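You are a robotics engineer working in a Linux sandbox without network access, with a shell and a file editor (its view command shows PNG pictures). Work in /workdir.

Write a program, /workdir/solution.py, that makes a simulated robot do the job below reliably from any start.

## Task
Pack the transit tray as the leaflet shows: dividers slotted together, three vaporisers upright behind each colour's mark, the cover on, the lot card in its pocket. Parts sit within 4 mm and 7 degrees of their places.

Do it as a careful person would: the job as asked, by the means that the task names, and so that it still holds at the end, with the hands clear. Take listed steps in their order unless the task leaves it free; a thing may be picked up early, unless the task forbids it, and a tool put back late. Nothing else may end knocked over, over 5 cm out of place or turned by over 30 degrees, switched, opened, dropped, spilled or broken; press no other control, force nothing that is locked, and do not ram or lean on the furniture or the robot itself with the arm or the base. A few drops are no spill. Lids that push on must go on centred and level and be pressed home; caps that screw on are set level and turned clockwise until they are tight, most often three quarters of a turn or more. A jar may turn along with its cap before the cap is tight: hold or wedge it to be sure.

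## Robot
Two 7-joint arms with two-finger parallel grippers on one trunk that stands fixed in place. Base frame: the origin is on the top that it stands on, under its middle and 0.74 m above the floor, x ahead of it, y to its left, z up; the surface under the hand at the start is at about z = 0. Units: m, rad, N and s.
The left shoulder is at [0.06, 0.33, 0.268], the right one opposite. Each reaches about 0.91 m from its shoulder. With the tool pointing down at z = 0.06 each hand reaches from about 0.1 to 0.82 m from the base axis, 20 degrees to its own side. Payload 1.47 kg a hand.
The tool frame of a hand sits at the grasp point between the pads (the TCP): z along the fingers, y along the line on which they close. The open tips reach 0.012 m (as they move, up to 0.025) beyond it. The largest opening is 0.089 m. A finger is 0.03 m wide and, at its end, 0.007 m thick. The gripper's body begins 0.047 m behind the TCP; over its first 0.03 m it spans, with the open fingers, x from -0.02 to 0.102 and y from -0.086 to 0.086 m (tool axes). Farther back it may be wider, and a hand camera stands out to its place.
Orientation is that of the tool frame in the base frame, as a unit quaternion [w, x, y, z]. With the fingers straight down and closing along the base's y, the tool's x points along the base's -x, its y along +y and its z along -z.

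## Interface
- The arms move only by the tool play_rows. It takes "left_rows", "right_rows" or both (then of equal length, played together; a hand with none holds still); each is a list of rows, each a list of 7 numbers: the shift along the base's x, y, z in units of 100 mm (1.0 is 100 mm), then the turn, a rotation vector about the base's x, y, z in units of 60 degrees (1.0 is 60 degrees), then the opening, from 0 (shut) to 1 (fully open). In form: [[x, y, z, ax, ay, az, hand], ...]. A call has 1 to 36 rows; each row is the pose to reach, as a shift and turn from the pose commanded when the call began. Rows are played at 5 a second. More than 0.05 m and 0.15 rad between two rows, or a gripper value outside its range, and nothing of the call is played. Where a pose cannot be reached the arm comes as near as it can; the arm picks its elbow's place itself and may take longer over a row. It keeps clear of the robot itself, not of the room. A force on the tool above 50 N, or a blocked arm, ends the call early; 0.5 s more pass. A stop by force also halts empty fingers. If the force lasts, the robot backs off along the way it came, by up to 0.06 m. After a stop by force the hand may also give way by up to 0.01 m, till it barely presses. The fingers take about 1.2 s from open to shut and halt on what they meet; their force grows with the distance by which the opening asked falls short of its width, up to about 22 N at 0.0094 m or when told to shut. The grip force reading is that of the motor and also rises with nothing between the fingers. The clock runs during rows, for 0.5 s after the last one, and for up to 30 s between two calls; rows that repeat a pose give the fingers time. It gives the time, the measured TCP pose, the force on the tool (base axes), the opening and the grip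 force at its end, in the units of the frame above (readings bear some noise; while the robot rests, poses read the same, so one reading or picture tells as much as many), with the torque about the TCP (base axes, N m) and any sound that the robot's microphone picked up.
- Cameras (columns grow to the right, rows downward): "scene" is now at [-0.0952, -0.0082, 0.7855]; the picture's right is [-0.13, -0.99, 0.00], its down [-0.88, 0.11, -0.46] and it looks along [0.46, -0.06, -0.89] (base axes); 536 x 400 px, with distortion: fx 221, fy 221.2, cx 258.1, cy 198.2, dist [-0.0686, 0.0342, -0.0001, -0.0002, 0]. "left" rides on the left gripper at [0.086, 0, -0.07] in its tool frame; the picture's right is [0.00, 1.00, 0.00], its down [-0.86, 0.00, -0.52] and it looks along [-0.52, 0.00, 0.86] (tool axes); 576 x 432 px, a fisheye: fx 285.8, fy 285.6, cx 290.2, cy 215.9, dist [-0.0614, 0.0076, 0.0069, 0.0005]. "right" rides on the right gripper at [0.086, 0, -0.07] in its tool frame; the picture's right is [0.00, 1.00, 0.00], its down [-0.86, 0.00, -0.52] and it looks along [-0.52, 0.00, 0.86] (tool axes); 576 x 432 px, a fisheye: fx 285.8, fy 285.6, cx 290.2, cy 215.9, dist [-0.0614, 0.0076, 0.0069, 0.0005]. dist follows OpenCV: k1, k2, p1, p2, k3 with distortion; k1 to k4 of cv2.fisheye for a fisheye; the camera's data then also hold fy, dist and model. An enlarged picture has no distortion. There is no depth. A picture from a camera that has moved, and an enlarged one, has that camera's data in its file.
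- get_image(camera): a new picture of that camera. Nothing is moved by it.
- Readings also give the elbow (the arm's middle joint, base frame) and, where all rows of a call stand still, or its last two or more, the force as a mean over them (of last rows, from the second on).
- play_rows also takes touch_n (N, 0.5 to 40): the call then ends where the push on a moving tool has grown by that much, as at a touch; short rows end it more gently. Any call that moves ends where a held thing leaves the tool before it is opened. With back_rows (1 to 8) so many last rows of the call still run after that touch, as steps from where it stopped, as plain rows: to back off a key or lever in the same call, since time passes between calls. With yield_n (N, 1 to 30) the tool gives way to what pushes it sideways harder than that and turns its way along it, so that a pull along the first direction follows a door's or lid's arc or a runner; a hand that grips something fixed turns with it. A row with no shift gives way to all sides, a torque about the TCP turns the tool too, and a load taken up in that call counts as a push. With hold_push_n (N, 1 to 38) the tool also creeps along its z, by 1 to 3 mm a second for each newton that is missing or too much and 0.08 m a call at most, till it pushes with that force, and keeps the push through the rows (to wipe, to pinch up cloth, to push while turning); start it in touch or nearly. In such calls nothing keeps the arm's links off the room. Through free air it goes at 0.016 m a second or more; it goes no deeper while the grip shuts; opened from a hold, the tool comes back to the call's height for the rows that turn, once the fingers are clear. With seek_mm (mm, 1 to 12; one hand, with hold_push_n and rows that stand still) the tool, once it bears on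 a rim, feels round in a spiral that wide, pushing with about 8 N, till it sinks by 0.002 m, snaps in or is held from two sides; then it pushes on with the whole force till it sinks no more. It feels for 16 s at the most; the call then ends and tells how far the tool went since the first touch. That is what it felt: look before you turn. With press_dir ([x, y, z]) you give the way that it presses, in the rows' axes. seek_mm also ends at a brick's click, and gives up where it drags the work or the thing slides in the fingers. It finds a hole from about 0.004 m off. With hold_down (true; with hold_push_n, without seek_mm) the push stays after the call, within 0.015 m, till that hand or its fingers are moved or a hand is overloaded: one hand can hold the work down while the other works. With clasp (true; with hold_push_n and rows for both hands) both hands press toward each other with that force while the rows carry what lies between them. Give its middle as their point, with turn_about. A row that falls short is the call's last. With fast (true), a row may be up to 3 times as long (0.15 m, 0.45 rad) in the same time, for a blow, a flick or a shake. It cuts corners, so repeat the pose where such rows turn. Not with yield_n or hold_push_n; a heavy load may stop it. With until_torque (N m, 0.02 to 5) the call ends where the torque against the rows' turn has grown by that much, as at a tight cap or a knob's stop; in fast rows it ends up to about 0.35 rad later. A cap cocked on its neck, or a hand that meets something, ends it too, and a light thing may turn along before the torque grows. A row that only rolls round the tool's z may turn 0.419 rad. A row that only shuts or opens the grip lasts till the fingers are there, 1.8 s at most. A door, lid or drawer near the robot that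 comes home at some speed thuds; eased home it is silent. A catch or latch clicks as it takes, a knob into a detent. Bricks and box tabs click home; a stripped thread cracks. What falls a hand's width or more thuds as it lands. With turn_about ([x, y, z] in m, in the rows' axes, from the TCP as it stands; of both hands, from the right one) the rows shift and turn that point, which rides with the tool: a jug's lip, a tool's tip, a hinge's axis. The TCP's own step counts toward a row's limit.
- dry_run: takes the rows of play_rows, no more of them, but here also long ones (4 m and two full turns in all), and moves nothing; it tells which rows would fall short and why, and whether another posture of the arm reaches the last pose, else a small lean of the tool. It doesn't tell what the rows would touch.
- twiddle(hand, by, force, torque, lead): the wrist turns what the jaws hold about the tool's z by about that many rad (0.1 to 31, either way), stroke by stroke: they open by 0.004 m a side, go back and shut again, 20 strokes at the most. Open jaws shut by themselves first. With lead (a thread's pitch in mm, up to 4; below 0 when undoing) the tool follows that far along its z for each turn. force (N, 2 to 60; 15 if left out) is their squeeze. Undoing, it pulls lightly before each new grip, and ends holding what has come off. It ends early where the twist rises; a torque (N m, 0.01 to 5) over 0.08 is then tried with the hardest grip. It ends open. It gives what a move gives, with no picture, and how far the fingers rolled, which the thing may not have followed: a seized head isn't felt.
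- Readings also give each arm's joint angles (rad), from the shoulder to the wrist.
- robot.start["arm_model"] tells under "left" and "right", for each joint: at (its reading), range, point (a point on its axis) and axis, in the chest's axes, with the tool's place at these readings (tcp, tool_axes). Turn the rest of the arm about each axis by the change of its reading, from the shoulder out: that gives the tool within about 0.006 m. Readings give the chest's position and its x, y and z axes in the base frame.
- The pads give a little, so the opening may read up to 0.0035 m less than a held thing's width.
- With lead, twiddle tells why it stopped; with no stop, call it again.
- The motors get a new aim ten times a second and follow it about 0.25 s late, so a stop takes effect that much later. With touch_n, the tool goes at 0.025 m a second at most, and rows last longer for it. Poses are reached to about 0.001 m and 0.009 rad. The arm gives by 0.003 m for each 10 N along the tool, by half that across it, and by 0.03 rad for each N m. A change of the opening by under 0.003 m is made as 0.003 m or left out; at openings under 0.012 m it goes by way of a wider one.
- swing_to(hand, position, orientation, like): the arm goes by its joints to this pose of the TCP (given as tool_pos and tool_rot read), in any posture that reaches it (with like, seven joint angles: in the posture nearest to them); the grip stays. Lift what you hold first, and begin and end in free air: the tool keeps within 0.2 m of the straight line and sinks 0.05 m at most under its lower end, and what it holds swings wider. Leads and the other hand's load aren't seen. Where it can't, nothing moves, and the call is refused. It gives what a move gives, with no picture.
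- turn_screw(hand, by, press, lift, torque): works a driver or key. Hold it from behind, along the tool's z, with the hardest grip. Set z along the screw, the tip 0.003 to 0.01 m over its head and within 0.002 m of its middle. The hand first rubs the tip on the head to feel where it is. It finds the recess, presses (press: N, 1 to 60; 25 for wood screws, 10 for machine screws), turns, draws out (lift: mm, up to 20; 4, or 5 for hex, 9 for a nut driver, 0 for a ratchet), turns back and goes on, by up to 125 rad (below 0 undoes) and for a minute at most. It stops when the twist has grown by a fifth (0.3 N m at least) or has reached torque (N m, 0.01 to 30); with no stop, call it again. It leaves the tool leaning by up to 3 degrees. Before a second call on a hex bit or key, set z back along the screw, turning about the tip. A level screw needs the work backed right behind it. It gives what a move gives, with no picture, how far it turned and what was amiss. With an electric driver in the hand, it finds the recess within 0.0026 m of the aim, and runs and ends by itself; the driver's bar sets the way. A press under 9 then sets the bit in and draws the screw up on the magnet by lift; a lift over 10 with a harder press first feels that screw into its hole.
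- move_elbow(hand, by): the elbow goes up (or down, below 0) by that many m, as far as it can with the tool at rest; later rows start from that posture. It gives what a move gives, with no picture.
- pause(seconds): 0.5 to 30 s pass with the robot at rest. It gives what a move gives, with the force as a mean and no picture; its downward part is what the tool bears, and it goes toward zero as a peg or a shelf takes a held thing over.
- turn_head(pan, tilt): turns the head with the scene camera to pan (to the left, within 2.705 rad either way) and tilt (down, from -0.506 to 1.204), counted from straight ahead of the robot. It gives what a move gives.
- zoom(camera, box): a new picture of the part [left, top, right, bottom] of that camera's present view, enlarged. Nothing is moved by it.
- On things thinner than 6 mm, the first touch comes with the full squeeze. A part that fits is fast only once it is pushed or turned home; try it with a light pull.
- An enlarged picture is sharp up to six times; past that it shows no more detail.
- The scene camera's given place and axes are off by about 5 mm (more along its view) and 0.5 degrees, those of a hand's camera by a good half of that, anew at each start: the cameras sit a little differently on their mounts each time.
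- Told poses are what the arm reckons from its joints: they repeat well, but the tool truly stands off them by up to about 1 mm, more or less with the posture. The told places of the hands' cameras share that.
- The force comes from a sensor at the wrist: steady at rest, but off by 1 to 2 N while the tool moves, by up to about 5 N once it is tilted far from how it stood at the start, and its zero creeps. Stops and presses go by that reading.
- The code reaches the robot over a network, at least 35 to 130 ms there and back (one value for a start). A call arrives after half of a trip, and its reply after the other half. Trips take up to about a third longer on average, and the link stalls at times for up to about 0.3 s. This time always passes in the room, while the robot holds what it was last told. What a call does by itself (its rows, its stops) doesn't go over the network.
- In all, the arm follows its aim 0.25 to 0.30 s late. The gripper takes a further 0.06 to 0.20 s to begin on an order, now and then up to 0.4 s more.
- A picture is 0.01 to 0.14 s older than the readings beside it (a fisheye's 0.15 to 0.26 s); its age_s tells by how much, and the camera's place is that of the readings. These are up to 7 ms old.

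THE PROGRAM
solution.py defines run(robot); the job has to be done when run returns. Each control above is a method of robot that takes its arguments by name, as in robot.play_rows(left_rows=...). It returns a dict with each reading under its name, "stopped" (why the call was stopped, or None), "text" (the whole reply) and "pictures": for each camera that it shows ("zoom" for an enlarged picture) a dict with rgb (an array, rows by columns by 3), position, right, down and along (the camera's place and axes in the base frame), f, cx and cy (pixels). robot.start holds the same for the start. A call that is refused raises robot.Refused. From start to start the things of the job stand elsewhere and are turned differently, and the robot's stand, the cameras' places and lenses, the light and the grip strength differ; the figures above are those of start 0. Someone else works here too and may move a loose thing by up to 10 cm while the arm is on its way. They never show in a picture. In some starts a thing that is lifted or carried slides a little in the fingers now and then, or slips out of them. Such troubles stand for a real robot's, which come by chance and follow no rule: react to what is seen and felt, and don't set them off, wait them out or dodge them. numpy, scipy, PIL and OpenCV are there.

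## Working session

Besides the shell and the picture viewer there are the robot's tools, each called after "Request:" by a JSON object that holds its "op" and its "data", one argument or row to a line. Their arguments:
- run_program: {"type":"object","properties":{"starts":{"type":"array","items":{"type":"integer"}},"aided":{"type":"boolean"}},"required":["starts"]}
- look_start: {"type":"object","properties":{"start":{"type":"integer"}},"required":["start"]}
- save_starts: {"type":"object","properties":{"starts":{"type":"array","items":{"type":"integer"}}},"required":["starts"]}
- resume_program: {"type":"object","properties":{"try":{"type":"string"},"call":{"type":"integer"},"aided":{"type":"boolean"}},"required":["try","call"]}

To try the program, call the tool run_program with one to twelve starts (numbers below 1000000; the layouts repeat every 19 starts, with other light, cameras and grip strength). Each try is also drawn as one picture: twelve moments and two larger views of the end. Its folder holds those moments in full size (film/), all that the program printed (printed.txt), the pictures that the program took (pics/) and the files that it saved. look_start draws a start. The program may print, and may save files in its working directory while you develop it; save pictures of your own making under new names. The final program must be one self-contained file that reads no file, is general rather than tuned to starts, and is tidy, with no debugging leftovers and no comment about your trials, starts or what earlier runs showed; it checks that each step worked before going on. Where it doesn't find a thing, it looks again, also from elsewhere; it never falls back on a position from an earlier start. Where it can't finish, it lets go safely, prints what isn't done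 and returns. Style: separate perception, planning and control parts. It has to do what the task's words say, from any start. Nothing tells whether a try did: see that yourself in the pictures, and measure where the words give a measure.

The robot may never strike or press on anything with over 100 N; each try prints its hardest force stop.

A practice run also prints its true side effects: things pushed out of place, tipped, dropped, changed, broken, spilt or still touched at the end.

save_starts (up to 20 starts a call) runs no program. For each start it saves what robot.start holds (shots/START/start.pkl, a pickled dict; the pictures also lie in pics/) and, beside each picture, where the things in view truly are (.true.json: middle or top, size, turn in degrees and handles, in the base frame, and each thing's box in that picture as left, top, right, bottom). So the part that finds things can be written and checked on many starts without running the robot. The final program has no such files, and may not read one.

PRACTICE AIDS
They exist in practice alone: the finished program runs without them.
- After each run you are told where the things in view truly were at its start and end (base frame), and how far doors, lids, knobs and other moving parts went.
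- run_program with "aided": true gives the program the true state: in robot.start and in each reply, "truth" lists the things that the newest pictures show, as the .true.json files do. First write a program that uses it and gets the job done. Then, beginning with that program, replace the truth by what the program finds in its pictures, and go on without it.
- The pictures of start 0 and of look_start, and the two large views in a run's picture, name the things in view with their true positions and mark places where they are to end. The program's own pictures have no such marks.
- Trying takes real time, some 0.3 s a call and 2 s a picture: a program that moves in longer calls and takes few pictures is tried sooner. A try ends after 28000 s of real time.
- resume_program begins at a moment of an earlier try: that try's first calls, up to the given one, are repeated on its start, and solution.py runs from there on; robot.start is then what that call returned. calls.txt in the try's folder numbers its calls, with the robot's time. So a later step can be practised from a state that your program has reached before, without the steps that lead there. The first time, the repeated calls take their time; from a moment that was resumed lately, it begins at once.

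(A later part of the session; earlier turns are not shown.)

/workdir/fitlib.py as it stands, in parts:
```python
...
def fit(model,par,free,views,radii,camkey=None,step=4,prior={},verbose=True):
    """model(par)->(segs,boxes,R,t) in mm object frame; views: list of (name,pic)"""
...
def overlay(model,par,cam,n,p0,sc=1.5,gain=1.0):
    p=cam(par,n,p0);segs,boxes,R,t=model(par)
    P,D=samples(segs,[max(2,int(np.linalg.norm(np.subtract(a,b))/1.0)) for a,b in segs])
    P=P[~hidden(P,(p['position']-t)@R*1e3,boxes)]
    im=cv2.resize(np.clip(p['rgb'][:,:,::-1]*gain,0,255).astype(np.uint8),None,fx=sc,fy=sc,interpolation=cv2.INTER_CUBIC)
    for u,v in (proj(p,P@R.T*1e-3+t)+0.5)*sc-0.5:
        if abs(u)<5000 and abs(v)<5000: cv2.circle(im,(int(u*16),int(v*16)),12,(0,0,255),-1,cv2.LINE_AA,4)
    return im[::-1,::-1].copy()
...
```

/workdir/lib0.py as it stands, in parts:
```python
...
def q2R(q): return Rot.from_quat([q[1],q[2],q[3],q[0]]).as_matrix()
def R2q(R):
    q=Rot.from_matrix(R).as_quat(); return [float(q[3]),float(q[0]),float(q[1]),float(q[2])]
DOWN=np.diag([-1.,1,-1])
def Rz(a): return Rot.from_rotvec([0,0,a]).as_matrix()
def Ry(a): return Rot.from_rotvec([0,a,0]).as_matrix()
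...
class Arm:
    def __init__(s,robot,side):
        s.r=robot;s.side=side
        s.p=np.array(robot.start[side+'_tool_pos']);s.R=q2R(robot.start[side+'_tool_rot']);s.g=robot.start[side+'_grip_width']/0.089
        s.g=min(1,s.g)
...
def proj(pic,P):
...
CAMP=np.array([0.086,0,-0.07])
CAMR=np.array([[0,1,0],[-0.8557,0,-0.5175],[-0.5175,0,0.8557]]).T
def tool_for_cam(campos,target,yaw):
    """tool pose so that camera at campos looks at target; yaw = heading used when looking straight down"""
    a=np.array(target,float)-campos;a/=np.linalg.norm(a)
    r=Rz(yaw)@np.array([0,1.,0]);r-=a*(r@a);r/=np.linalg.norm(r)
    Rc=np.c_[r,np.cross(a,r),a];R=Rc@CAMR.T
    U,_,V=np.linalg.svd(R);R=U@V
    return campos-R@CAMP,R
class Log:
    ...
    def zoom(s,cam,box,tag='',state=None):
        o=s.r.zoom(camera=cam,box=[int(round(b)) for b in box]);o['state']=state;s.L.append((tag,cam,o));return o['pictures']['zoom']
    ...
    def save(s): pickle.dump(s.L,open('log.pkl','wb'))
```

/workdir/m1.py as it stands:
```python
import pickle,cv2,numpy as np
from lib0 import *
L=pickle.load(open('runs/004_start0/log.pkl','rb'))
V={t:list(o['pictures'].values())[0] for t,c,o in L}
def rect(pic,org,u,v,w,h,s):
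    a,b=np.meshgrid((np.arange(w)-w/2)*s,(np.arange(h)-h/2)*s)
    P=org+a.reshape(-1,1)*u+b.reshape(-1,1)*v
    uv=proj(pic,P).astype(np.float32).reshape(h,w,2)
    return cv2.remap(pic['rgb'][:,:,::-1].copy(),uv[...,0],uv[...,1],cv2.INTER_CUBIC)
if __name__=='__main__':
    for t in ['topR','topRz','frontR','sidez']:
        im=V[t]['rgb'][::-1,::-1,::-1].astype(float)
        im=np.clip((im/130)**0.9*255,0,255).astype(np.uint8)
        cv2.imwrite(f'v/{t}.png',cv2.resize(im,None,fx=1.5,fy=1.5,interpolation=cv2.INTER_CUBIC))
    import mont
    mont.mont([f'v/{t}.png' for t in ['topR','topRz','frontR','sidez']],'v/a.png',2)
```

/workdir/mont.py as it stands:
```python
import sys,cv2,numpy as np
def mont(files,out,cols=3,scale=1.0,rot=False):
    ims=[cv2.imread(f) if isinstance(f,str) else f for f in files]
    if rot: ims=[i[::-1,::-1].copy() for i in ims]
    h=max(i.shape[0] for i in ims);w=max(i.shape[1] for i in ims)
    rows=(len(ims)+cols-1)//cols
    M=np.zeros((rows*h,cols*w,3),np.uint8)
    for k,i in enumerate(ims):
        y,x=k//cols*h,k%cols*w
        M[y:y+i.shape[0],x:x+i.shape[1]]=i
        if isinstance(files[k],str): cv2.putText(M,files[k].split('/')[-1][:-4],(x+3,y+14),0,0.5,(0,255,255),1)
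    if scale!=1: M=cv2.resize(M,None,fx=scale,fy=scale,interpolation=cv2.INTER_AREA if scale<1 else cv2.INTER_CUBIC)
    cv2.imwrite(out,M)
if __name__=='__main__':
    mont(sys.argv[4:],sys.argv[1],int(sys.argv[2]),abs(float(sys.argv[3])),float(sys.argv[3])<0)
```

View /workdir/v/a.png

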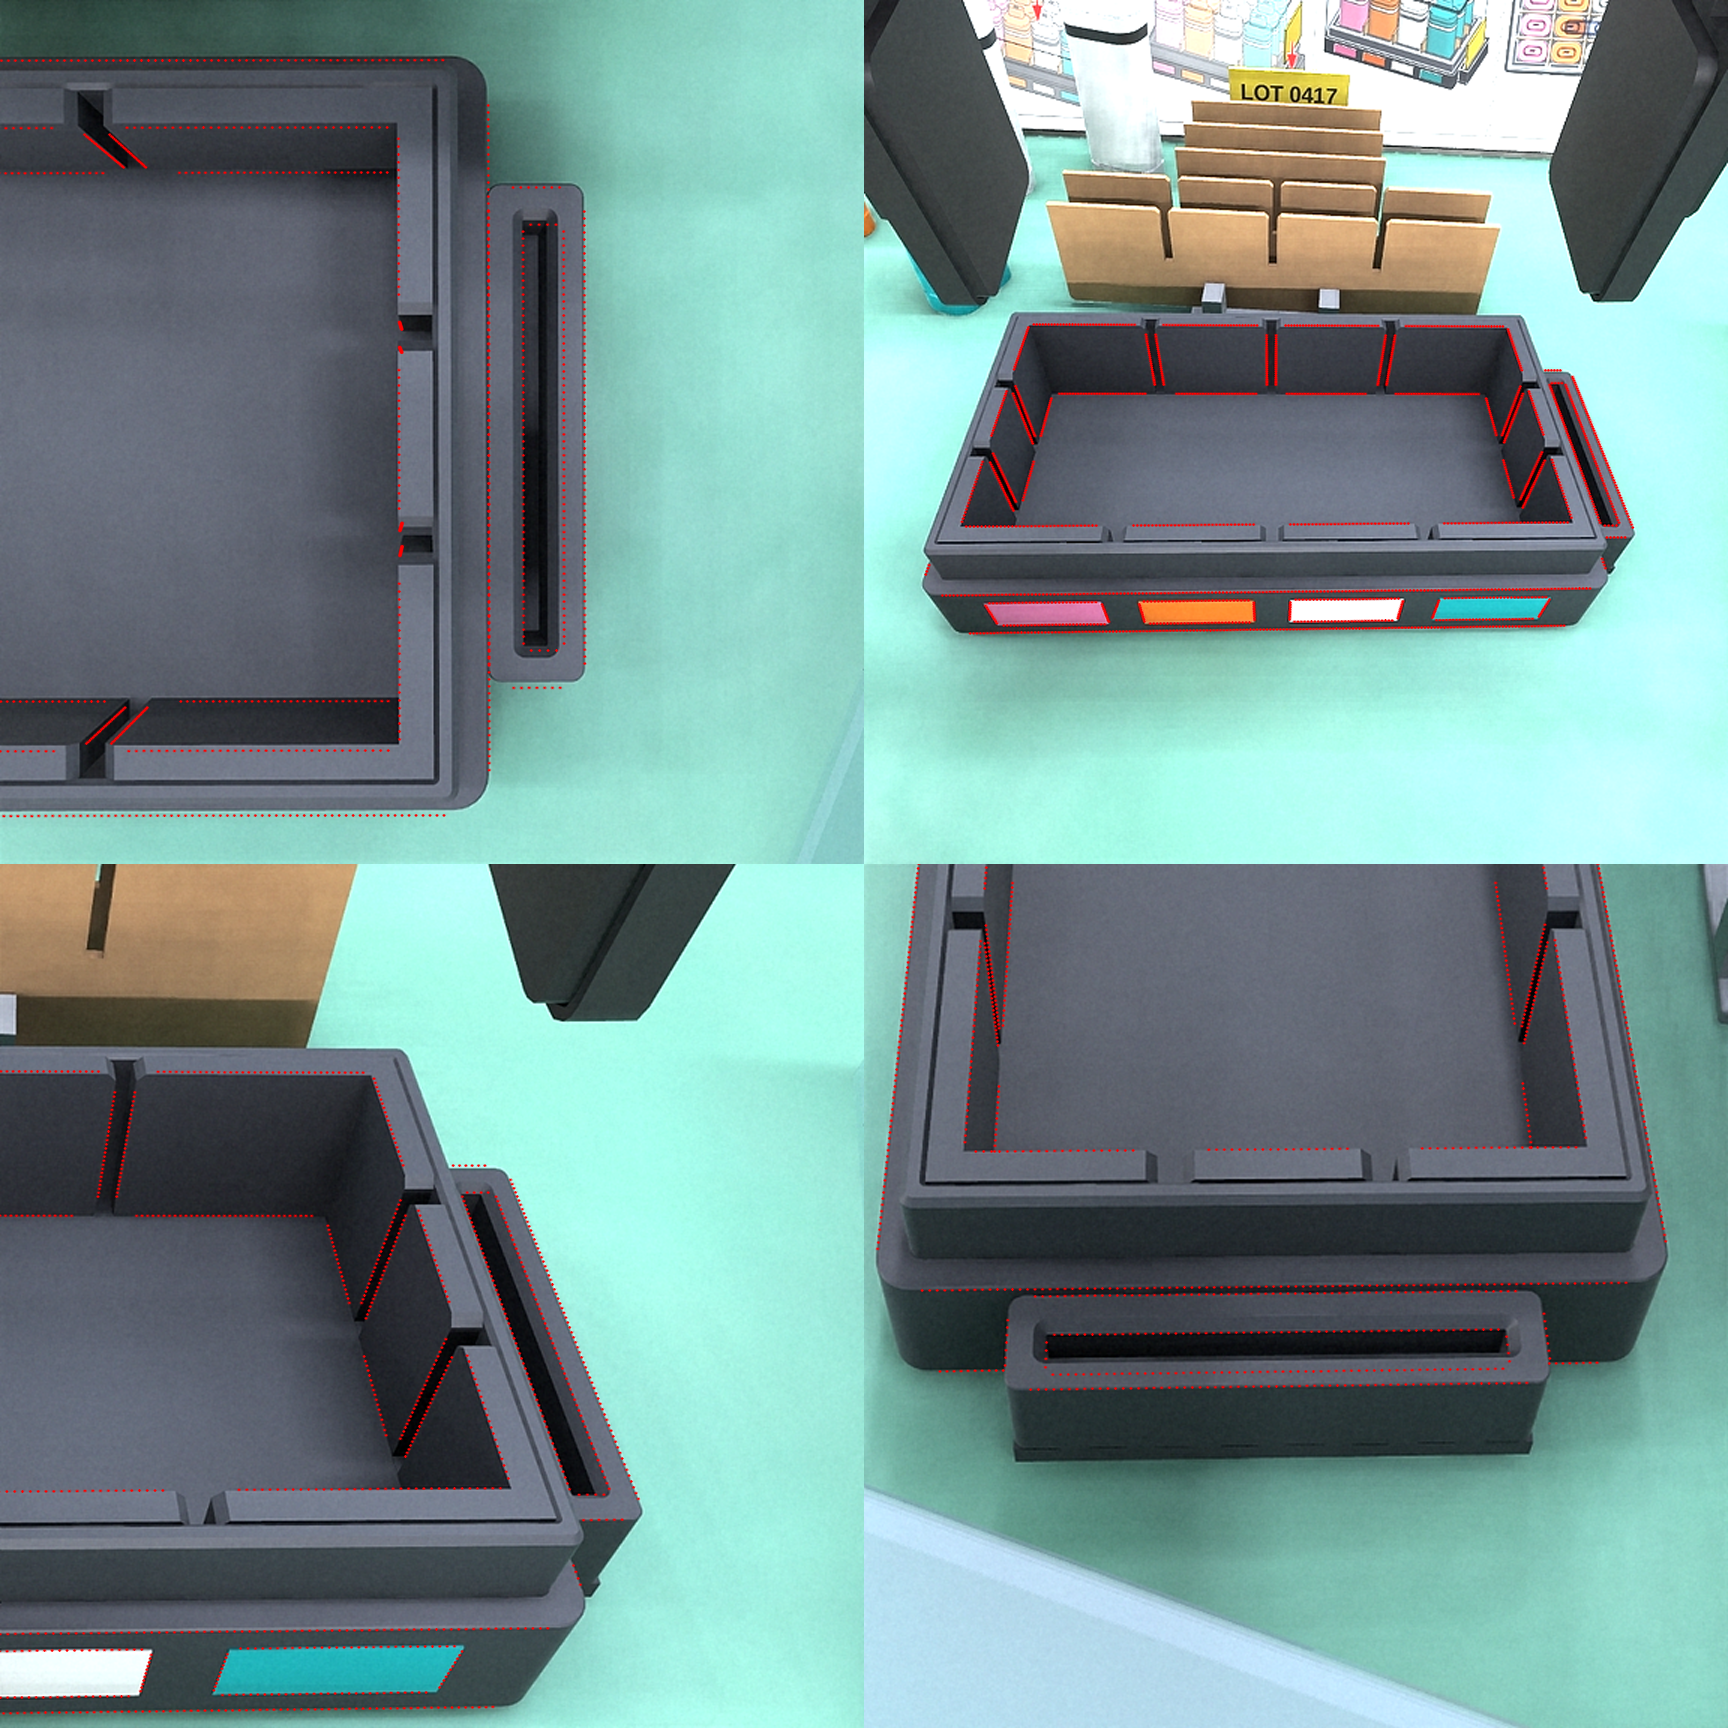

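```bash
cd /workdir; cat > m3.py <<'EOF'
from m2 import *
par=dict(x=286.4,y=-61.5,z=0,yaw=-86.4,ix=83.7,iy=41.3,px=42.6,py=28.5,cw=7,gw=3.5,fz=4,bx=96.5,by=54,bz=24,k0=96.5,k1=110.2,ky=36,kz=22,sx=103.4,sw=3.6,sy=31,sc=1.5,mw=32,m0=5,m1=19,c0=-0.5,c1=1.6,c2=-1,c3=6,c4=-3,c5=7)
names=['top','topR','topRz','topL','front','frontR','frontslot','side','sidez','rackfront']
grp={'topRz':'topR','frontR':'front','frontslot':'front','sidez':'side'}
views=[(grp.get(n,n),V[n]) for n in names]
cs=['c%d'%i for i in range(6)]
vs=[g+'_%d'%i for g in set(n for n,_ in views) for i in range(3)]
pr={k:(0,30) for k in cs};pr.update({k:(0,1.5) for k in vs})
par,cam=fit(tray,par,['x','y','yaw']+cs+vs,views,[1.5,1.2,1,0.7],prior=pr)
free=[k for k in par if k not in('cw','z')]
par,cam=fit(tray,par,free,views,[1,0.7,0.5,0.4,0.3],prior=pr)
print({k:float(round(v,2)) for k,v in par.items()})
pickle.dump(par,open('traypar.pkl','wb'))
mont.mont([overlay(tray,par,cam,grp.get(n,n),V[n],gain=1.6) for n in ['topR','top','frontR','sidez']],'v/a.png',2)
EOF
time python3 m3.py
```

```text
r 1.5 n 2418 med 0.104
r 1.2 n 2411 med 0.104
r 1 n 2391 med 0.102
r 0.7 n 2388 med 0.099
r 1 n 2390 med 0.053
r 0.7 n 2382 med 0.046
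r 0.5 n 2382 med 0.046
r 0.4 n 2380 med 0.044
r 0.3 n 2380 med 0.043
{'x': 285.93, 'y': -60.96, 'z': 0.0, 'yaw': -86.39, 'ix': 84.81, 'iy': 42.0, 'px': 43.07, 'py': 28.83, 'cw': 7.0, 'gw': 3.44, 'fz': 3.54, 'bx': 97.59, 'by': 54.76, 'bz': 23.43, 'k0': 97.69, 'k1': 111.69, 'ky': 36.52, 'kz': 21.62, 'sx': 104.58, 'sw': 3.54, 'sy': 31.3, 'sc': 1.46, 'mw': 32.64, 'm0': 5.1, 'm1': 18.92, 'c0': -0.78, 'c1': 0.33, 'c2': -4.19, 'c3': 3.19, 'c4': -1.05, 'c5': 4.24, 'top_0': 0.03, 'top_1': 0.05, 'top_2': 0.0, 'front_0': 0.41, 'front_1': -0.04, 'front_2': 0.23, 'topR_0': -0.09, 'topR_1': -1.07, 'topR_2': -0.61, 'topL_0': -0.21, 'topL_1': 1.07, 'topL_2': -0.34, 'rackfront_0': 1.56, 'rackfront_1': 0.58, 'rackfront_2': 0.4, 'side_0': 0.04, 'side_1': -0.04, 'side_2': 0.03}
real	0m3.929s
user	0m7.170s
sys	0m0.084s
```

View /workdir/v/a.png

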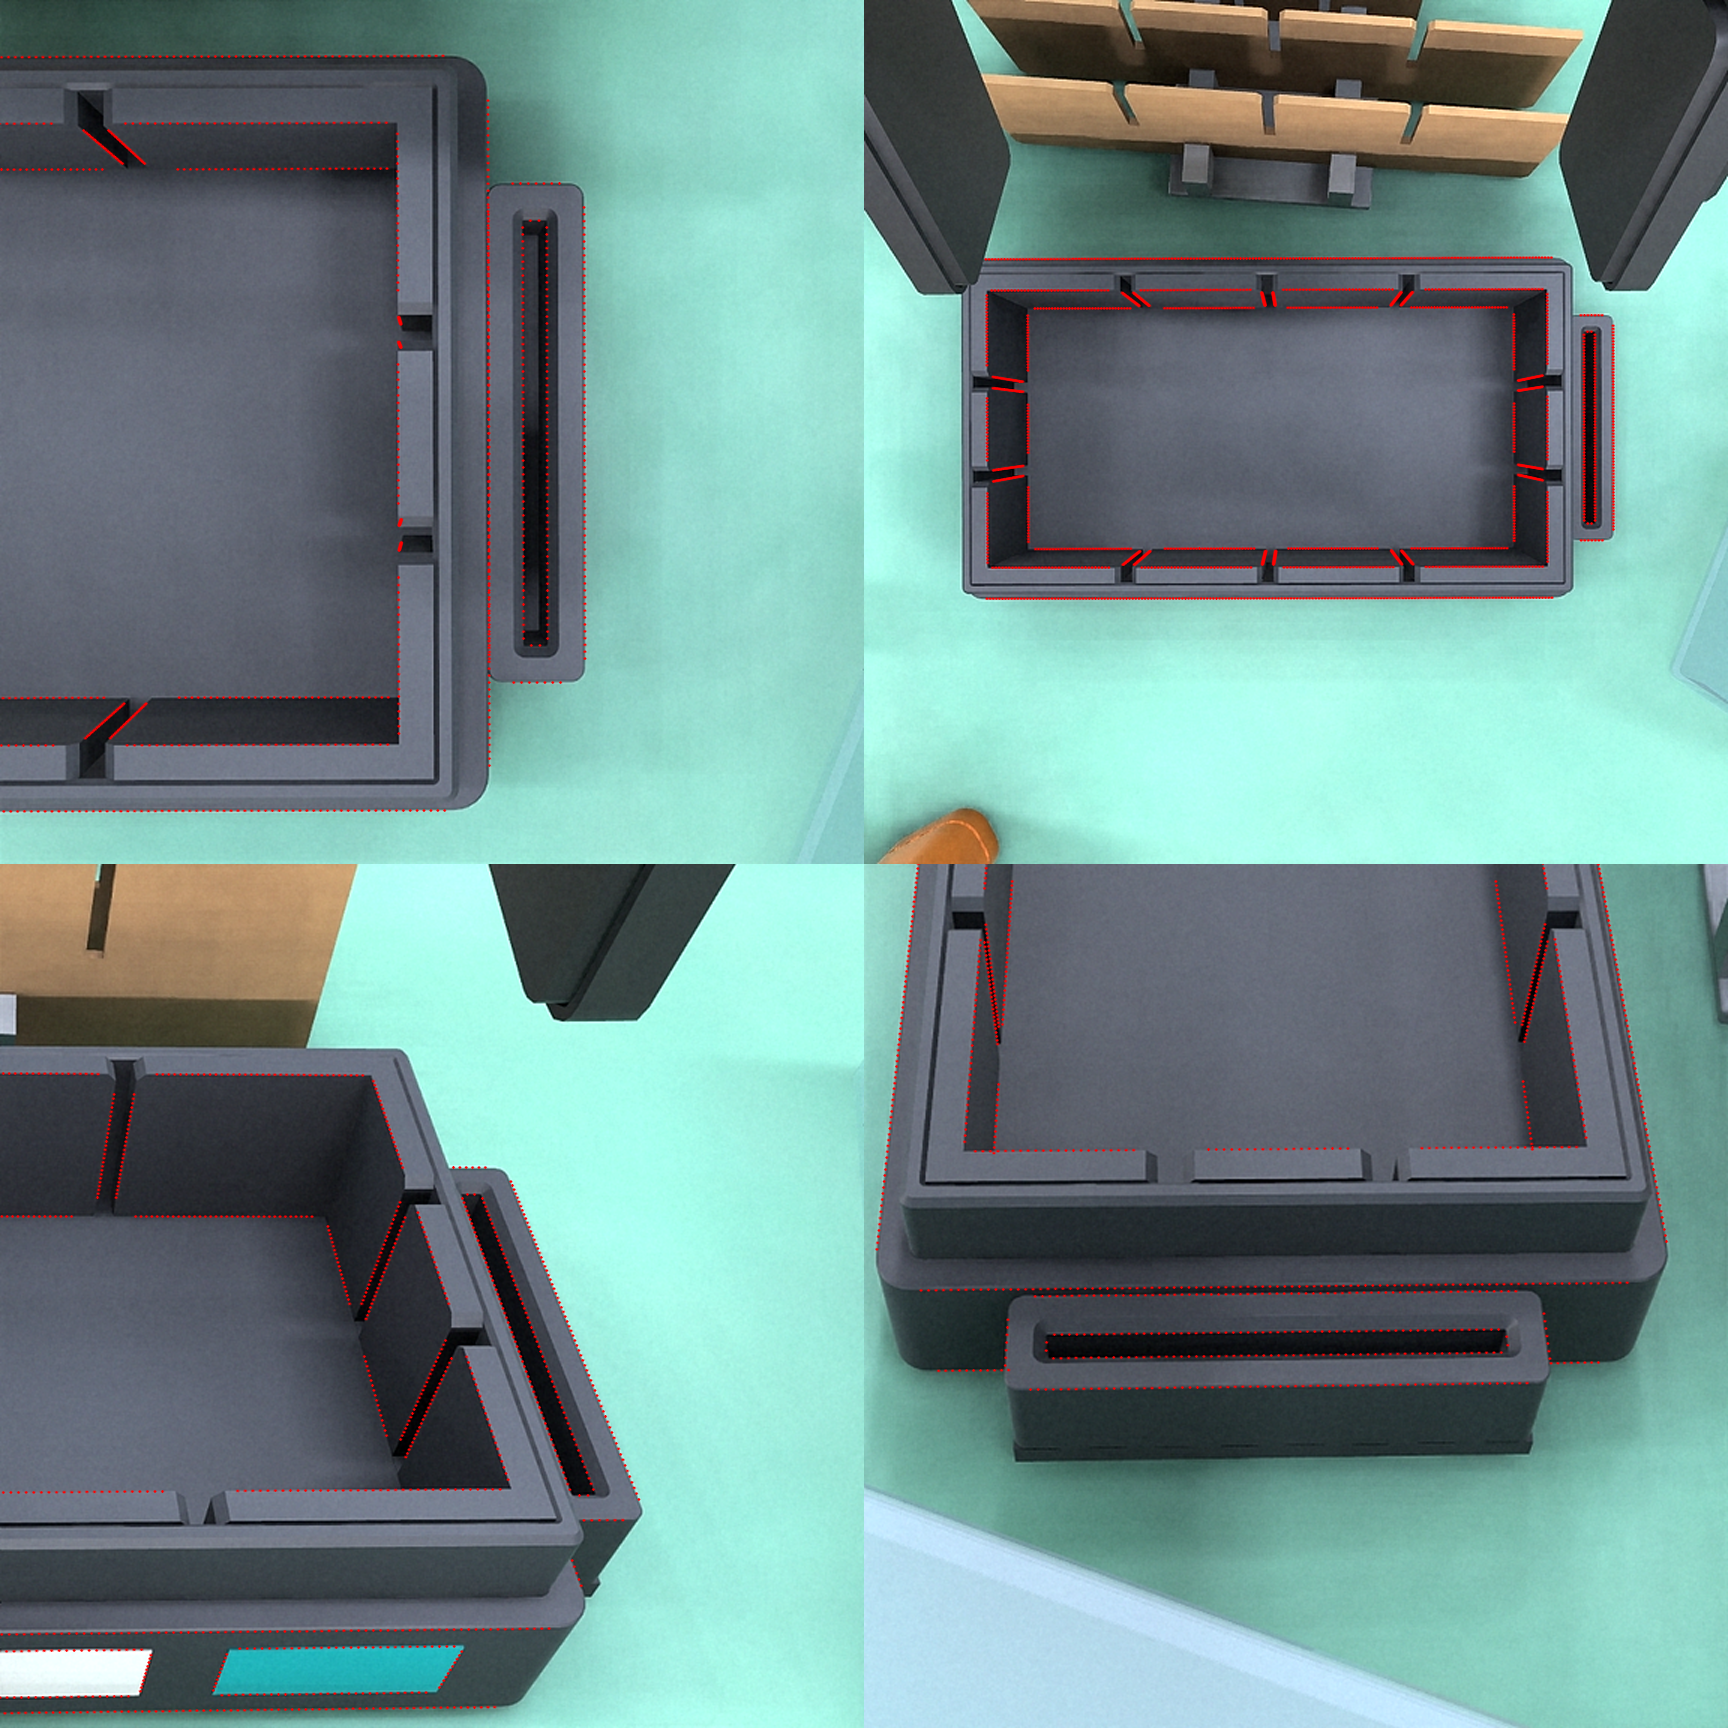

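```bash
cd /workdir; cat >> lib0.py <<'EOF'
class Kin:
    def __init__(s,start,side):
        m=start['arm_model'][side];C=np.array(start['chest axes']).T;c=np.array(start['chest position'])
        s.q0=np.array(m['at']);s.lim=np.array(m['range']);s.pt=np.array(m['point'])@C.T+c;s.ax=np.array(m['axis'])@C.T
        s.ax/=np.linalg.norm(s.ax,axis=1)[:,None]
        s.p0=C@np.array(m['tcp'])+c;U,_,V=np.linalg.svd(C@np.array(m['tool_axes']).T);s.R0=U@V
    def fk(s,q):
        R=np.eye(3);t=np.zeros(3);A=[];P=[]
        for i in range(7):
            A.append(R@s.ax[i]);P.append(R@s.pt[i]+t)
            Ri=cv2.Rodrigues(s.ax[i]*(q[i]-s.q0[i]))[0]
            t=t+R@(s.pt[i]-Ri@s.pt[i]);R=R@Ri
        p=R@s.p0+t;A=np.array(A);P=np.array(P)
        return p,R@s.R0,np.vstack([np.cross(A,p-P).T,A.T]),P
    def ik(s,p,R,q,free=(0,1,3,4,5,6)):
        q=np.array(q,float);free=list(free)
        for _ in range(80):
            pp,RR,J,_=s.fk(q);e=np.r_[p-pp,0.3*cv2.Rodrigues(R@RR.T)[0].ravel()]
            if np.linalg.norm(e)<2e-5: return q
            J=J[:,free]*np.array([1,1,1,.3,.3,.3])[:,None]
            d=J.T@np.linalg.solve(J@J.T+1e-4*np.eye(6),e);q[free]+=d*min(1,0.4/np.abs(d).max())
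        return None
    def natural(s,p,R):
        w=p-R[:,2]*0.247-s.pt[0];h=np.arctan2(w[1],w[0])*s.ax[0][2]
        best=None
        for q7 in(0.,):
            q=s.ik(p,R,[h,0,0,2.0,0,1.3,q7])
            if q is not None:
                q[6]=(q[6]+np.pi)%(2*np.pi)-np.pi;return q
EOF
cat > k1.py <<'EOF'
from lib0 import *
np.set_printoptions(precision=4,suppress=True,linewidth=160)
for s in range(8):
    d=pickle.load(open(f'shots/{s}/start.pkl','rb'))
    for side in('left','right'):
        K=Kin(d,side);p,R,J,P=K.fk(K.q0*0);pic=d['pictures'][side]
        Rt=K.R0;Rc=np.c_[pic['right'],pic['down'],pic['along']]
        print(s,side,'zero',p,'cam',Rt.T@(pic['position']-K.p0)*1e3,Rot.from_matrix((Rt@CAMR).T@Rc).as_rotvec()*1e3,pic['f'],pic['cx'],pic['cy'],pic['rgb'].shape, (K.p0-d[side+'_tool_pos'])*1e3)
d=pickle.load(open(f'shots/0/start.pkl','rb'))
for side in('left','right'):
    K=Kin(d,side);print(K.fk(K.q0*0)[3],K.fk(K.q0*0)[2][3:].T)
    for r in(0.12,0.15,0.18,0.22,0.3,0.5,0.65,0.7,0.72):
        for z in (0.065,0.13,0.26):
            print(side,r,z,K.natural(np.array([0.06+r,K.pt[0][1],z]),Rz(np.pi/2)@DOWN))
L=pickle.load(open('runs/004_start0/log.pkl','rb'))
for t,c,o in L:
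    K=Kin(d,c);p,R,_,_=K.fk(o['state'][c+'_joint angles']) if o.get('state') else (None,)*4
    if p is None: continue
    pic=o['pictures']['zoom'];Rt=q2R(o['state'][c+'_tool_rot']);Rc=np.c_[pic['right'],pic['down'],pic['along']]
    print(t,(p-o['state'][c+'_tool_pos'])*1e3,Rot.from_matrix(R@Rt.T).as_rotvec()*1e3,CAMR@Rc.T@(pic['position']-o['state'][c+'_tool_pos'])*1e3,Rot.from_matrix((Rt@CAMR).T@Rc).as_rotvec()*1e3,list(o.keys()) if t=='top' else '')
EOF
python3 k1.py
```

```text
0 left zero [-0.0412  0.3301  1.1502] cam [ 85.4495   0.2323 -69.9513] [0.5468 1.2747 0.3943] 285.8 290.2 215.9 (432, 576, 3) [-0.3082  0.0503 -0.2   ]
0 right zero [-0.041  -0.3299  1.1502] cam [ 85.1063  -0.8407 -68.9426] [0.4133 1.4649 0.9893] 285.8 290.2 215.9 (432, 576, 3) [ 0.0396  0.1514 -0.1   ]
1 left zero [-0.0411  0.33    1.1502] cam [ 85.7696  -0.2971 -70.0149] [1.3323 0.1076 0.4545] 285.8 290.2 215.9 (432, 576, 3) [-0.1  0.1 -0.1]
1 right zero [-0.0412 -0.33    1.1501] cam [ 86.5422  -0.7562 -69.3491] [ 1.1487 -0.0213  0.7242] 285.8 290.2 215.9 (432, 576, 3) [0.1 0.  0.1]
2 left zero [-0.0411  0.33    1.1502] cam [ 85.814   -0.6086 -70.0828] [-2.0866 -0.3015 -0.7618] 285.8 290.2 215.9 (432, 576, 3) [-0.1 -0.1 -0.2]
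2 right zero [-0.041  -0.33    1.1503] cam [ 86.6657  -0.8878 -69.1432] [-1.9697 -0.1678 -0.9246] 285.8 290.2 215.9 (432, 576, 3) [-0.2  0.   0. ]
3 left zero [-0.041   0.3299  1.1506] cam [ 87.1168   0.2612 -69.8136] [-0.2258  0.2971  0.9039] 285.8 290.2 215.9 (432, 576, 3) [0.1074 0.0604 0.4   ]
3 right zero [-0.0408 -0.3298  1.1506] cam [ 86.626    1.0985 -68.7603] [0.0652 0.3117 1.115 ] 285.8 290.2 215.9 (432, 576, 3) [0.1734 0.2701 0.    ]
4 left zero [-0.0409  0.3302  1.1502] cam [ 85.6243  -0.3452 -69.6688] [ 0.5775  1.0041 -0.5287] 285.8 290.2 215.9 (432, 576, 3) [0.2802 0.141  0.    ]
4 right zero [-0.0408 -0.3299  1.1503] cam [ 85.9189  -1.0746 -69.2961] [ 0.8768  0.7508 -0.2136] 285.8 290.2 215.9 (432, 576, 3) [0.1934 0.285  0.    ]
5 left zero [-0.041   0.33    1.1502] cam [ 86.5182   0.6089 -69.8702] [-0.3658 -0.6492 -1.1942] 285.8 290.2 215.9 (432, 576, 3) [0.2747 0.0729 0.2   ]
5 right zero [-0.0409 -0.3299  1.1502] cam [ 85.7172   0.7952 -69.4511] [-0.6515 -0.4133 -0.8108] 285.8 290.2 215.9 (432, 576, 3) [ 0.0592 -0.1245 -0.1   ]
6 left zero [-0.041   0.33    1.1504] cam [ 85.8102  -0.7181 -69.8638] [0.3726 0.2578 1.36  ] 285.8 290.2 215.9 (432, 576, 3) [0.  0.1 0.1]
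6 right zero [-0.0409 -0.3302  1.1504] cam [ 86.6236  -1.1896 -69.2958] [-0.0662  0.384   1.0935] 285.8 290.2 215.9 (432, 576, 3) [ 0.1 -0.1  0.1]
7 left zero [-0.0413  0.33    1.1501] cam [ 85.7162   0.5438 -70.1573] [-0.2761 -1.2518 -0.6184] 285.8 290.2 215.9 (432, 576, 3) [-0.2182  0.0621 -0.1   ]
7 right zero [-0.0409 -0.33    1.1502] cam [ 84.9519   0.0797 -69.2915] [-0.3223 -1.0711 -0.5079] 285.8 290.2 215.9 (432, 576, 3) [-0.055  0.15   0.   ]
[[ 0.0598  0.3301  0.2679]
 [ 0.0598  0.3301  0.2679]
 [ 0.0598  0.3301  0.5609]
 [ 0.1123  0.3302  0.5609]
 [ 0.0347  0.3301  0.9034]
 [ 0.0347  0.3301  0.9034]
 [-0.0412  0.3301  1.0004]] [[ 0.      0.     -1.    ]
 [-0.0004  1.      0.    ]
 [-0.     -0.     -1.    ]
 [-0.0004  1.     -0.    ]
 [ 0.0001 -0.     -1.    ]
 [-0.0004  1.     -0.0001]
 [ 0.0001 -0.     -1.    ]]
left 0.12 0.065 [ 0.0004 -1.936   0.      3.4423 -0.0001  1.6354 -1.5708]
left 0.12 0.13 [ 0.0004 -1.6647  0.      3.2164 -0.0001  1.5899 -1.5708]
left 0.12 0.26 [ 0.0004 -1.3957  0.      2.7911 -0.0001  1.7463 -1.5708]
left 0.15 0.065 [ 0.0004 -1.2704  0.      3.3318 -0.0001  1.0803 -1.5708]
left 0.15 0.13 [ 0.0004 -1.3721  0.      3.1668 -0.0001  1.3469 -1.5708]
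left 0.15 0.26 [ 0.0004 -1.2582  0.      2.7664 -0.0001  1.6334 -1.5708]
left 0.18 0.065 [ 0.0004 -0.9071  0.      3.232  -0.0001  0.8168 -1.5708]
left 0.18 0.13 [ 0.0004 -1.1181  0.      3.102  -0.0001  1.1577 -1.5708]
left 0.18 0.26 [ 0.0004 -1.1205  0.      2.7305 -0.0001  1.5318 -1.5708]
left 0.22 0.065 [ 0.0004 -0.6065  0.      3.1019 -0.0001  0.6463 -1.5708]
left 0.22 0.13 [ 0.0004 -0.8428  0.      3.0009 -0.0001  0.9835 -1.5708]
left 0.22 0.26 [ 0.0004 -0.9418  0.      2.6667 -0.0001  1.4167 -1.5708]
left 0.3 0.065 [ 0.0004 -0.2417  0.      2.84   -0.0001  0.5433 -1.5708]
left 0.3 0.13 [ 0.0004 -0.4434  0.      2.7693 -0.0001  0.8157 -1.5708]
left 0.3 0.26 [ 0.0004 -0.6125  0.      2.4944 -0.0001  1.2597 -1.5708]
left 0.5 0.065 [ 0.0004  0.338   0.      2.1146 -0.0001  0.689  -1.5708]
left 0.5 0.13 [ 0.0004  0.2183  0.      2.0667 -0.0001  0.8566 -1.5708]
left 0.5 0.26 [ 0.0004  0.0828  0.      1.85   -0.0001  1.2089 -1.5708]
left 0.65 0.065 [ 0.0004  0.7941  0.      1.3603 -0.0001  0.9873 -1.5708]
left 0.65 0.13 [ 0.0004  0.7157  0.      1.3011 -0.0001  1.1249 -1.5708]
left 0.65 0.26 [ 0.0004  0.6852  0.      0.979  -0.0001  1.4774 -1.5708]
left 0.7 0.065 [ 0.0004  1.0329  0.      0.9356 -0.0001  1.1733 -1.5708]
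left 0.7 0.13 [ 0.0005  0.9859  0.      0.8335 -0.0001  1.3223 -1.5708]
left 0.7 0.26 None
left 0.72 0.065 [ 0.0005  1.2208  0.      0.5933 -0.0001  1.3275 -1.5708]
left 0.72 0.13 None
left 0.72 0.26 None
[[ 0.06   -0.3299  0.2679]
 [ 0.06   -0.3299  0.2679]
 [ 0.06   -0.3299  0.561 ]
 [ 0.1125 -0.3299  0.5609]
 [ 0.035  -0.3299  0.9035]
 [ 0.035  -0.3299  0.9035]
 [-0.041  -0.3299  1.0004]] [[ 0.      0.      1.    ]
 [-0.0003  1.      0.    ]
 [-0.     -0.      1.    ]
 [-0.0003  1.      0.    ]
 [-0.0001 -0.      1.    ]
 [-0.0003  1.      0.    ]
 [-0.0001 -0.      1.    ]]
right 0.12 0.065 [-0.0009 -1.9471  0.      3.4437  0.0001  1.6451  1.57  ]
right 0.12 0.13 [-0.0009 -1.6679  0.      3.2168  0.0001  1.5927  1.57  ]
right 0.12 0.26 [-0.0009 -1.3972  0.      2.7913  0.0001  1.7476  1.57  ]
right 0.15 0.065 [-0.0008 -1.2744  0.      3.3327  0.0001  1.0833  1.5701]
right 0.15 0.13 [-0.0008 -1.3747  0.      3.1674  0.0001  1.349   1.5701]
right 0.15 0.26 [-0.0008 -1.2597  0.      2.7668  0.0001  1.6345  1.5701]
right 0.18 0.065 [-0.0007 -0.9091  0.      3.2328  0.0001  0.818   1.5702]
right 0.18 0.13 [-0.0007 -1.1202  0.      3.1027  0.0001  1.1591  1.5702]
right 0.18 0.26 [-0.0007 -1.1219  0.      2.731   0.0001  1.5327  1.5702]
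right 0.22 0.065 [-0.0006 -0.6076  0.      3.1027  0.0001  0.6465  1.5703]
right 0.22 0.13 [-0.0006 -0.8442  0.      3.0017  0.0001  0.9842  1.5703]
right 0.22 0.26 [-0.0006 -0.9431  0.      2.6674  0.0001  1.4174  1.5703]
right 0.3 0.065 [-0.0005 -0.2422  0.      2.8409  0.0001  0.5429  1.5704]
right 0.3 0.13 [-0.0005 -0.4442  0.      2.7702  0.0001  0.8157  1.5704]
right 0.3 0.26 [-0.0005 -0.6136  0.      2.4953  0.0001  1.26    1.5704]
right 0.5 0.065 [-0.0004  0.3375  0.      2.1158  0.      0.6884  1.5705]
right 0.5 0.13 [-0.0004  0.2176  0.      2.068   0.      0.8561  1.5705]
right 0.5 0.26 [-0.0004  0.0817  0.      1.8514  0.      1.2085  1.5705]
right 0.65 0.065 [-0.0004  0.7929  0.      1.3626  0.      0.9862  1.5705]
right 0.65 0.13 [-0.0004  0.7143  0.      1.3035  0.      1.1238  1.5705]
right 0.65 0.26 [-0.0004  0.6829  0.      0.983   0.      1.4757  1.5705]
right 0.7 0.065 [-0.0004  1.0306  0.      0.9398  0.      1.1713  1.5705]
right 0.7 0.13 [-0.0004  0.983   0.      0.8388  0.      1.3199  1.5705]
right 0.7 0.26 None
right 0.72 0.065 [-0.0004  1.2144  0.      0.6051  0.      1.3221  1.5705]
right 0.72 0.13 None
right 0.72 0.26 None
top [-0.2361  0.3354 -0.2731] [ 0.0892  0.2296 -0.9506] [ 84.9826  -0.7075 -69.4827] [0.3222 1.133  0.9044] ['stopped', 'text', '1.74 times; it has an f, cx and cy of its own', 'truth', 'pictures', 'state']
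topR [ 0.2689  0.7459 -0.0317] [ 0.5435 -1.2507 -1.4062] [ 85.0733  -0.6071 -69.6656] [0.2223 1.1297 0.9043] 
topRz [ 0.2689  0.7459 -0.0317] [ 0.5435 -1.2507 -1.4062] [ 85.0733  -0.6071 -69.6656] [0.2223 1.1297 0.9043] 
topL [-0.9764  0.5182 -0.2161] [-0.4652  0.3166  1.9457] [ 84.9231  -0.7333 -69.6821] [-0.1559  1.2166 -0.1499] 
front [-0.302   0.1034 -0.3048] [ 0.6163 -1.0294  0.0088] [ 85.8199  -0.5196 -68.7868] [-0.3117  1.9404  1.142 ] 
frontR [-0.302   0.1034 -0.3048] [ 0.6163 -1.0294  0.0088] [ 85.8199  -0.5196 -68.7868] [-0.3117  1.9404  1.142 ] 
frontslot [-0.302   0.1034 -0.3048] [ 0.6163 -1.0294  0.0088] [ 85.8199  -0.5293 -68.7868] [-0.3117  1.9073  1.1795] 
rackfront [-0.2205  0.3783  0.0517] [ 1.5857  0.2789 -0.1148] [ 85.8848  -0.6869 -68.8108] [0.1896 1.7145 1.9087] 
rackfrontz [-0.2205  0.3783  0.0517] [ 1.5857  0.2789 -0.1148] [ 85.8848  -0.6869 -68.8108] [0.1896 1.7145 1.9087] 
racktop [-0.0945  0.566  -0.3093] [-0.659  -0.9647  1.2512] [ 85.0008  -0.3525 -69.6255] [0.1341 0.7372 0.0729] 
side [0.0127 0.3413 0.0945] [1.3272 0.726  1.8104] [ 87.183   -1.029  -69.1549] [-1.6573  0.7992 -1.1131] 
sidez [0.0127 0.3413 0.0945] [1.3272 0.726  1.8104] [ 87.1718  -1.0389 -69.2541] [-1.6573  0.7596 -1.1436] 
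rackside [0.0127 0.3413 0.0945] [1.3272 0.726  1.8104] [ 87.1717  -1.0326 -69.1661] [-1.7994  0.8547 -0.9928] 
racksidez [0.0127 0.3413 0.0945] [1.3272 0.726  1.8104] [ 87.1717  -1.0385 -69.1661] [-1.7994  0.8151 -1.0232] 
covertop [ 0.205  -0.0501 -0.0221] [-0.2379 -0.1851 -0.8307] [ 84.8865  -0.601  -69.7579] [0.3026 2.2468 0.1186] 
coverside [-0.2479 -0.0707  0.3421] [-1.7351 -0.9044  0.4594] [ 85.2479   0.3585 -69.2392] [ 0.1218  1.72   -1.1587] 
vap [-0.2033  0.4053 -0.0441] [ 0.5763 -0.5999  0.0498] [ 85.9346   0.7063 -69.68  ] [0.8497 0.9368 0.6708] 
vapz [-0.2033  0.4053 -0.0441] [ 0.5763 -0.5999  0.0498] [ 85.9389   0.7063 -69.6774] [0.8864 0.9368 0.6704] 
vaptop [-0.3523 -0.0075 -0.5045] [0.8076 1.0777 0.5114] [ 85.3691   0.3132 -70.4704] [ 1.4249  1.1114 -1.1601] 
```

```bash
cd /workdir; cat >> lib0.py <<'EOF'
class Arm2:
    def __init__(s,robot,side,st):
        s.r=robot;s.side=side;s.st=st;s.K=Kin(robot.start,side);s.g=min(1.,st['o'][side+'_grip_width']/0.0888)
    @property
    def p(s): return np.array(s.st['o'][s.side+'_tool_pos'])
    @property
    def R(s): return q2R(s.st['o'][s.side+'_tool_rot'])
    @property
    def q(s): return np.array(s.st['o'][s.side+'_joint angles'])
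    def swing(s,p,R):
        p=np.array(p,float);q=s.K.natural(p,R)
        o=s.r.swing_to(hand=s.side,position=p.tolist(),orientation=R2q(R),like=np.clip(q,s.K.lim[:,0],s.K.lim[:,1]).tolist());s.st['o']=o
        s.rep('swing',p,R,o);return o
    def rep(s,t,p,R,o):
        print(t,s.side,'t',o['time_s'],'err',np.round((s.p-p)*1e3,1),np.round(Rot.from_matrix(s.R@R.T).as_rotvec()*1e3),'q',s.q,'F',o[s.side+'_force'],'w',o[s.side+'_grip_width'],o[s.side+'_grasp_force'],o['stopped'])
    def go(s,p=None,R=None,g=None,step=0.04,ast=0.14,hold=0,**kw):
        p=s.p if p is None else np.array(p,float);R=s.R if R is None else R;g=s.g if g is None else g
        d=p-s.p;w=Rot.from_matrix(R@s.R.T).as_rotvec()
        n=max(1,int(np.ceil(max(np.linalg.norm(d)/step,np.linalg.norm(w)/ast))))
        rows=[[*map(float,d*(i+1)/n*10),*map(float,w*(i+1)/n/(np.pi/3)),float(g)] for i in range(n)]
        rows+=rows[-1:]*hold
        o=s.r.play_rows(**{s.side+'_rows':rows},**kw);s.st['o']=o;s.g=g
        s.rep('go',p,R,o);return o
    def grip(s,g):
        o=s.r.play_rows(**{s.side+'_rows':[[0,0,0,0,0,0,float(g)]]*2});s.st['o']=o;s.g=g;s.rep('grip',s.p,s.R,o);return o
def zoom_pts(G,cam,state,P,tag,m=4):
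    pic=dict(G.base[cam])
    if cam!='scene':
        R=q2R(state[cam+'_tool_rot']);Rc=R@CAMR
        pic.update(position=np.array(state[cam+'_tool_pos'])+R@CAMP,right=Rc[:,0],down=Rc[:,1],along=Rc[:,2])
    uv=proj(pic,P);h,w=pic['rgb'].shape[:2];lo=uv.min(0)-m;hi=uv.max(0)+m
    return G.zoom(cam,[max(0,lo[0]),max(0,lo[1]),min(w,hi[0]),min(h,hi[1])],tag,state)
def boxpts(c,half,R=np.eye(3)):
    return np.array([c+R@(np.array(half)*[a,b,d]) for a in(-1,0,1) for b in(-1,0,1) for d in(-1,1)])
EOF
cat lib0.py > solution.py; cat >> solution.py <<'EOF'
def run(robot):
    st={'o':robot.start};L=Arm2(robot,'left',st);R=Arm2(robot,'right',st);G=Log(robot)
    try:
        T=np.array([0.286,-0.068,0.019]);TP=boxpts(T,[0.104,0.054,0.019],Rz(np.radians(-86.4)))
        def look(arm,P,tag):
            o=robot.pause(seconds=0.5);st['o']=o;return zoom_pts(G,arm.side,o,P,tag)
        for arm,other,park,yaws in((R,L,[0.3,0.45,0.35],[4,-86,-176,-266]),(L,R,[0.3,-0.45,0.35],[4,94,184,274])):
            other.swing(park,Rz(np.pi)@DOWN)
            for z in(0.22,):
                for k,y in enumerate(yaws):
                    p=[0.286,-0.062,z];Q=Rz(np.radians(y))@DOWN
                    if k==0: arm.swing(p,Q)
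                    arm.go(p,Q);arm.go(p,Q);look(arm,TP,f'cal_{z}_{y}')
            for p,y in(([0.286,-0.02,0.14],-86),([0.286,-0.10,0.14],94),([0.25,-0.06,0.14],-176),([0.34,-0.06,0.30],4),([0.25,-0.15,0.30],94)):
                Q=Rz(np.radians(y))@DOWN;arm.swing(p,Q);look(arm,TP,f'cal2_{p}_{y}')
            if arm is R:
                C=np.array([0.325,-0.295,0.06]);CP=boxpts(C,[0.11,0.07,0.06])
                for p,y in(([0.36,-0.295,0.28],-30),([0.33,-0.28,0.26],-90),([0.33,-0.22,0.2],-90),([0.28,-0.29,0.26],180)):
                    Q=Rz(np.radians(y))@DOWN;R.swing(p,Q);look(R,CP,f'cover_{y}')
                R.go([0.3,-0.3,0.33])
        # gripper shape
        P=np.array([0.36,-0.05,0.30])
        L.swing([0.3,0.35,0.35],Rz(-np.pi/2)@DOWN)
        R.swing(P,Rz(np.pi/2)@DOWN)
        p,Q=tool_for_cam(P+[0,0.33,0.08],P+[0,0,0.06],-np.pi/2);print(p,Q)
        p=np.array([0.36,0.22,0.36]);Q=Rz(-np.pi/2)@Ry(-0.85)@DOWN;L.swing(p,Q)
        GP=boxpts(P+[0,0,0.08],[0.11,0.03,0.11])
        look(L,GP,'grip_open');R.grip(0.3);look(L,GP,'grip_0.3');R.grip(0.0);look(L,GP,'grip_shut')
        look(L,boxpts(P+[0,0,0.01],[0.04,0.02,0.04]),'grip_shutz')
        R.swing(P,Rz(np.pi)@DOWN);look(L,GP,'grip_side')
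        look(L,boxpts(P+[0,0,0.01],[0.04,0.02,0.04]),'grip_sidez')
        R.grip(1);look(L,GP,'grip_side_open')
    finally:
        G.save()
EOF
```

```text
(no output)
```

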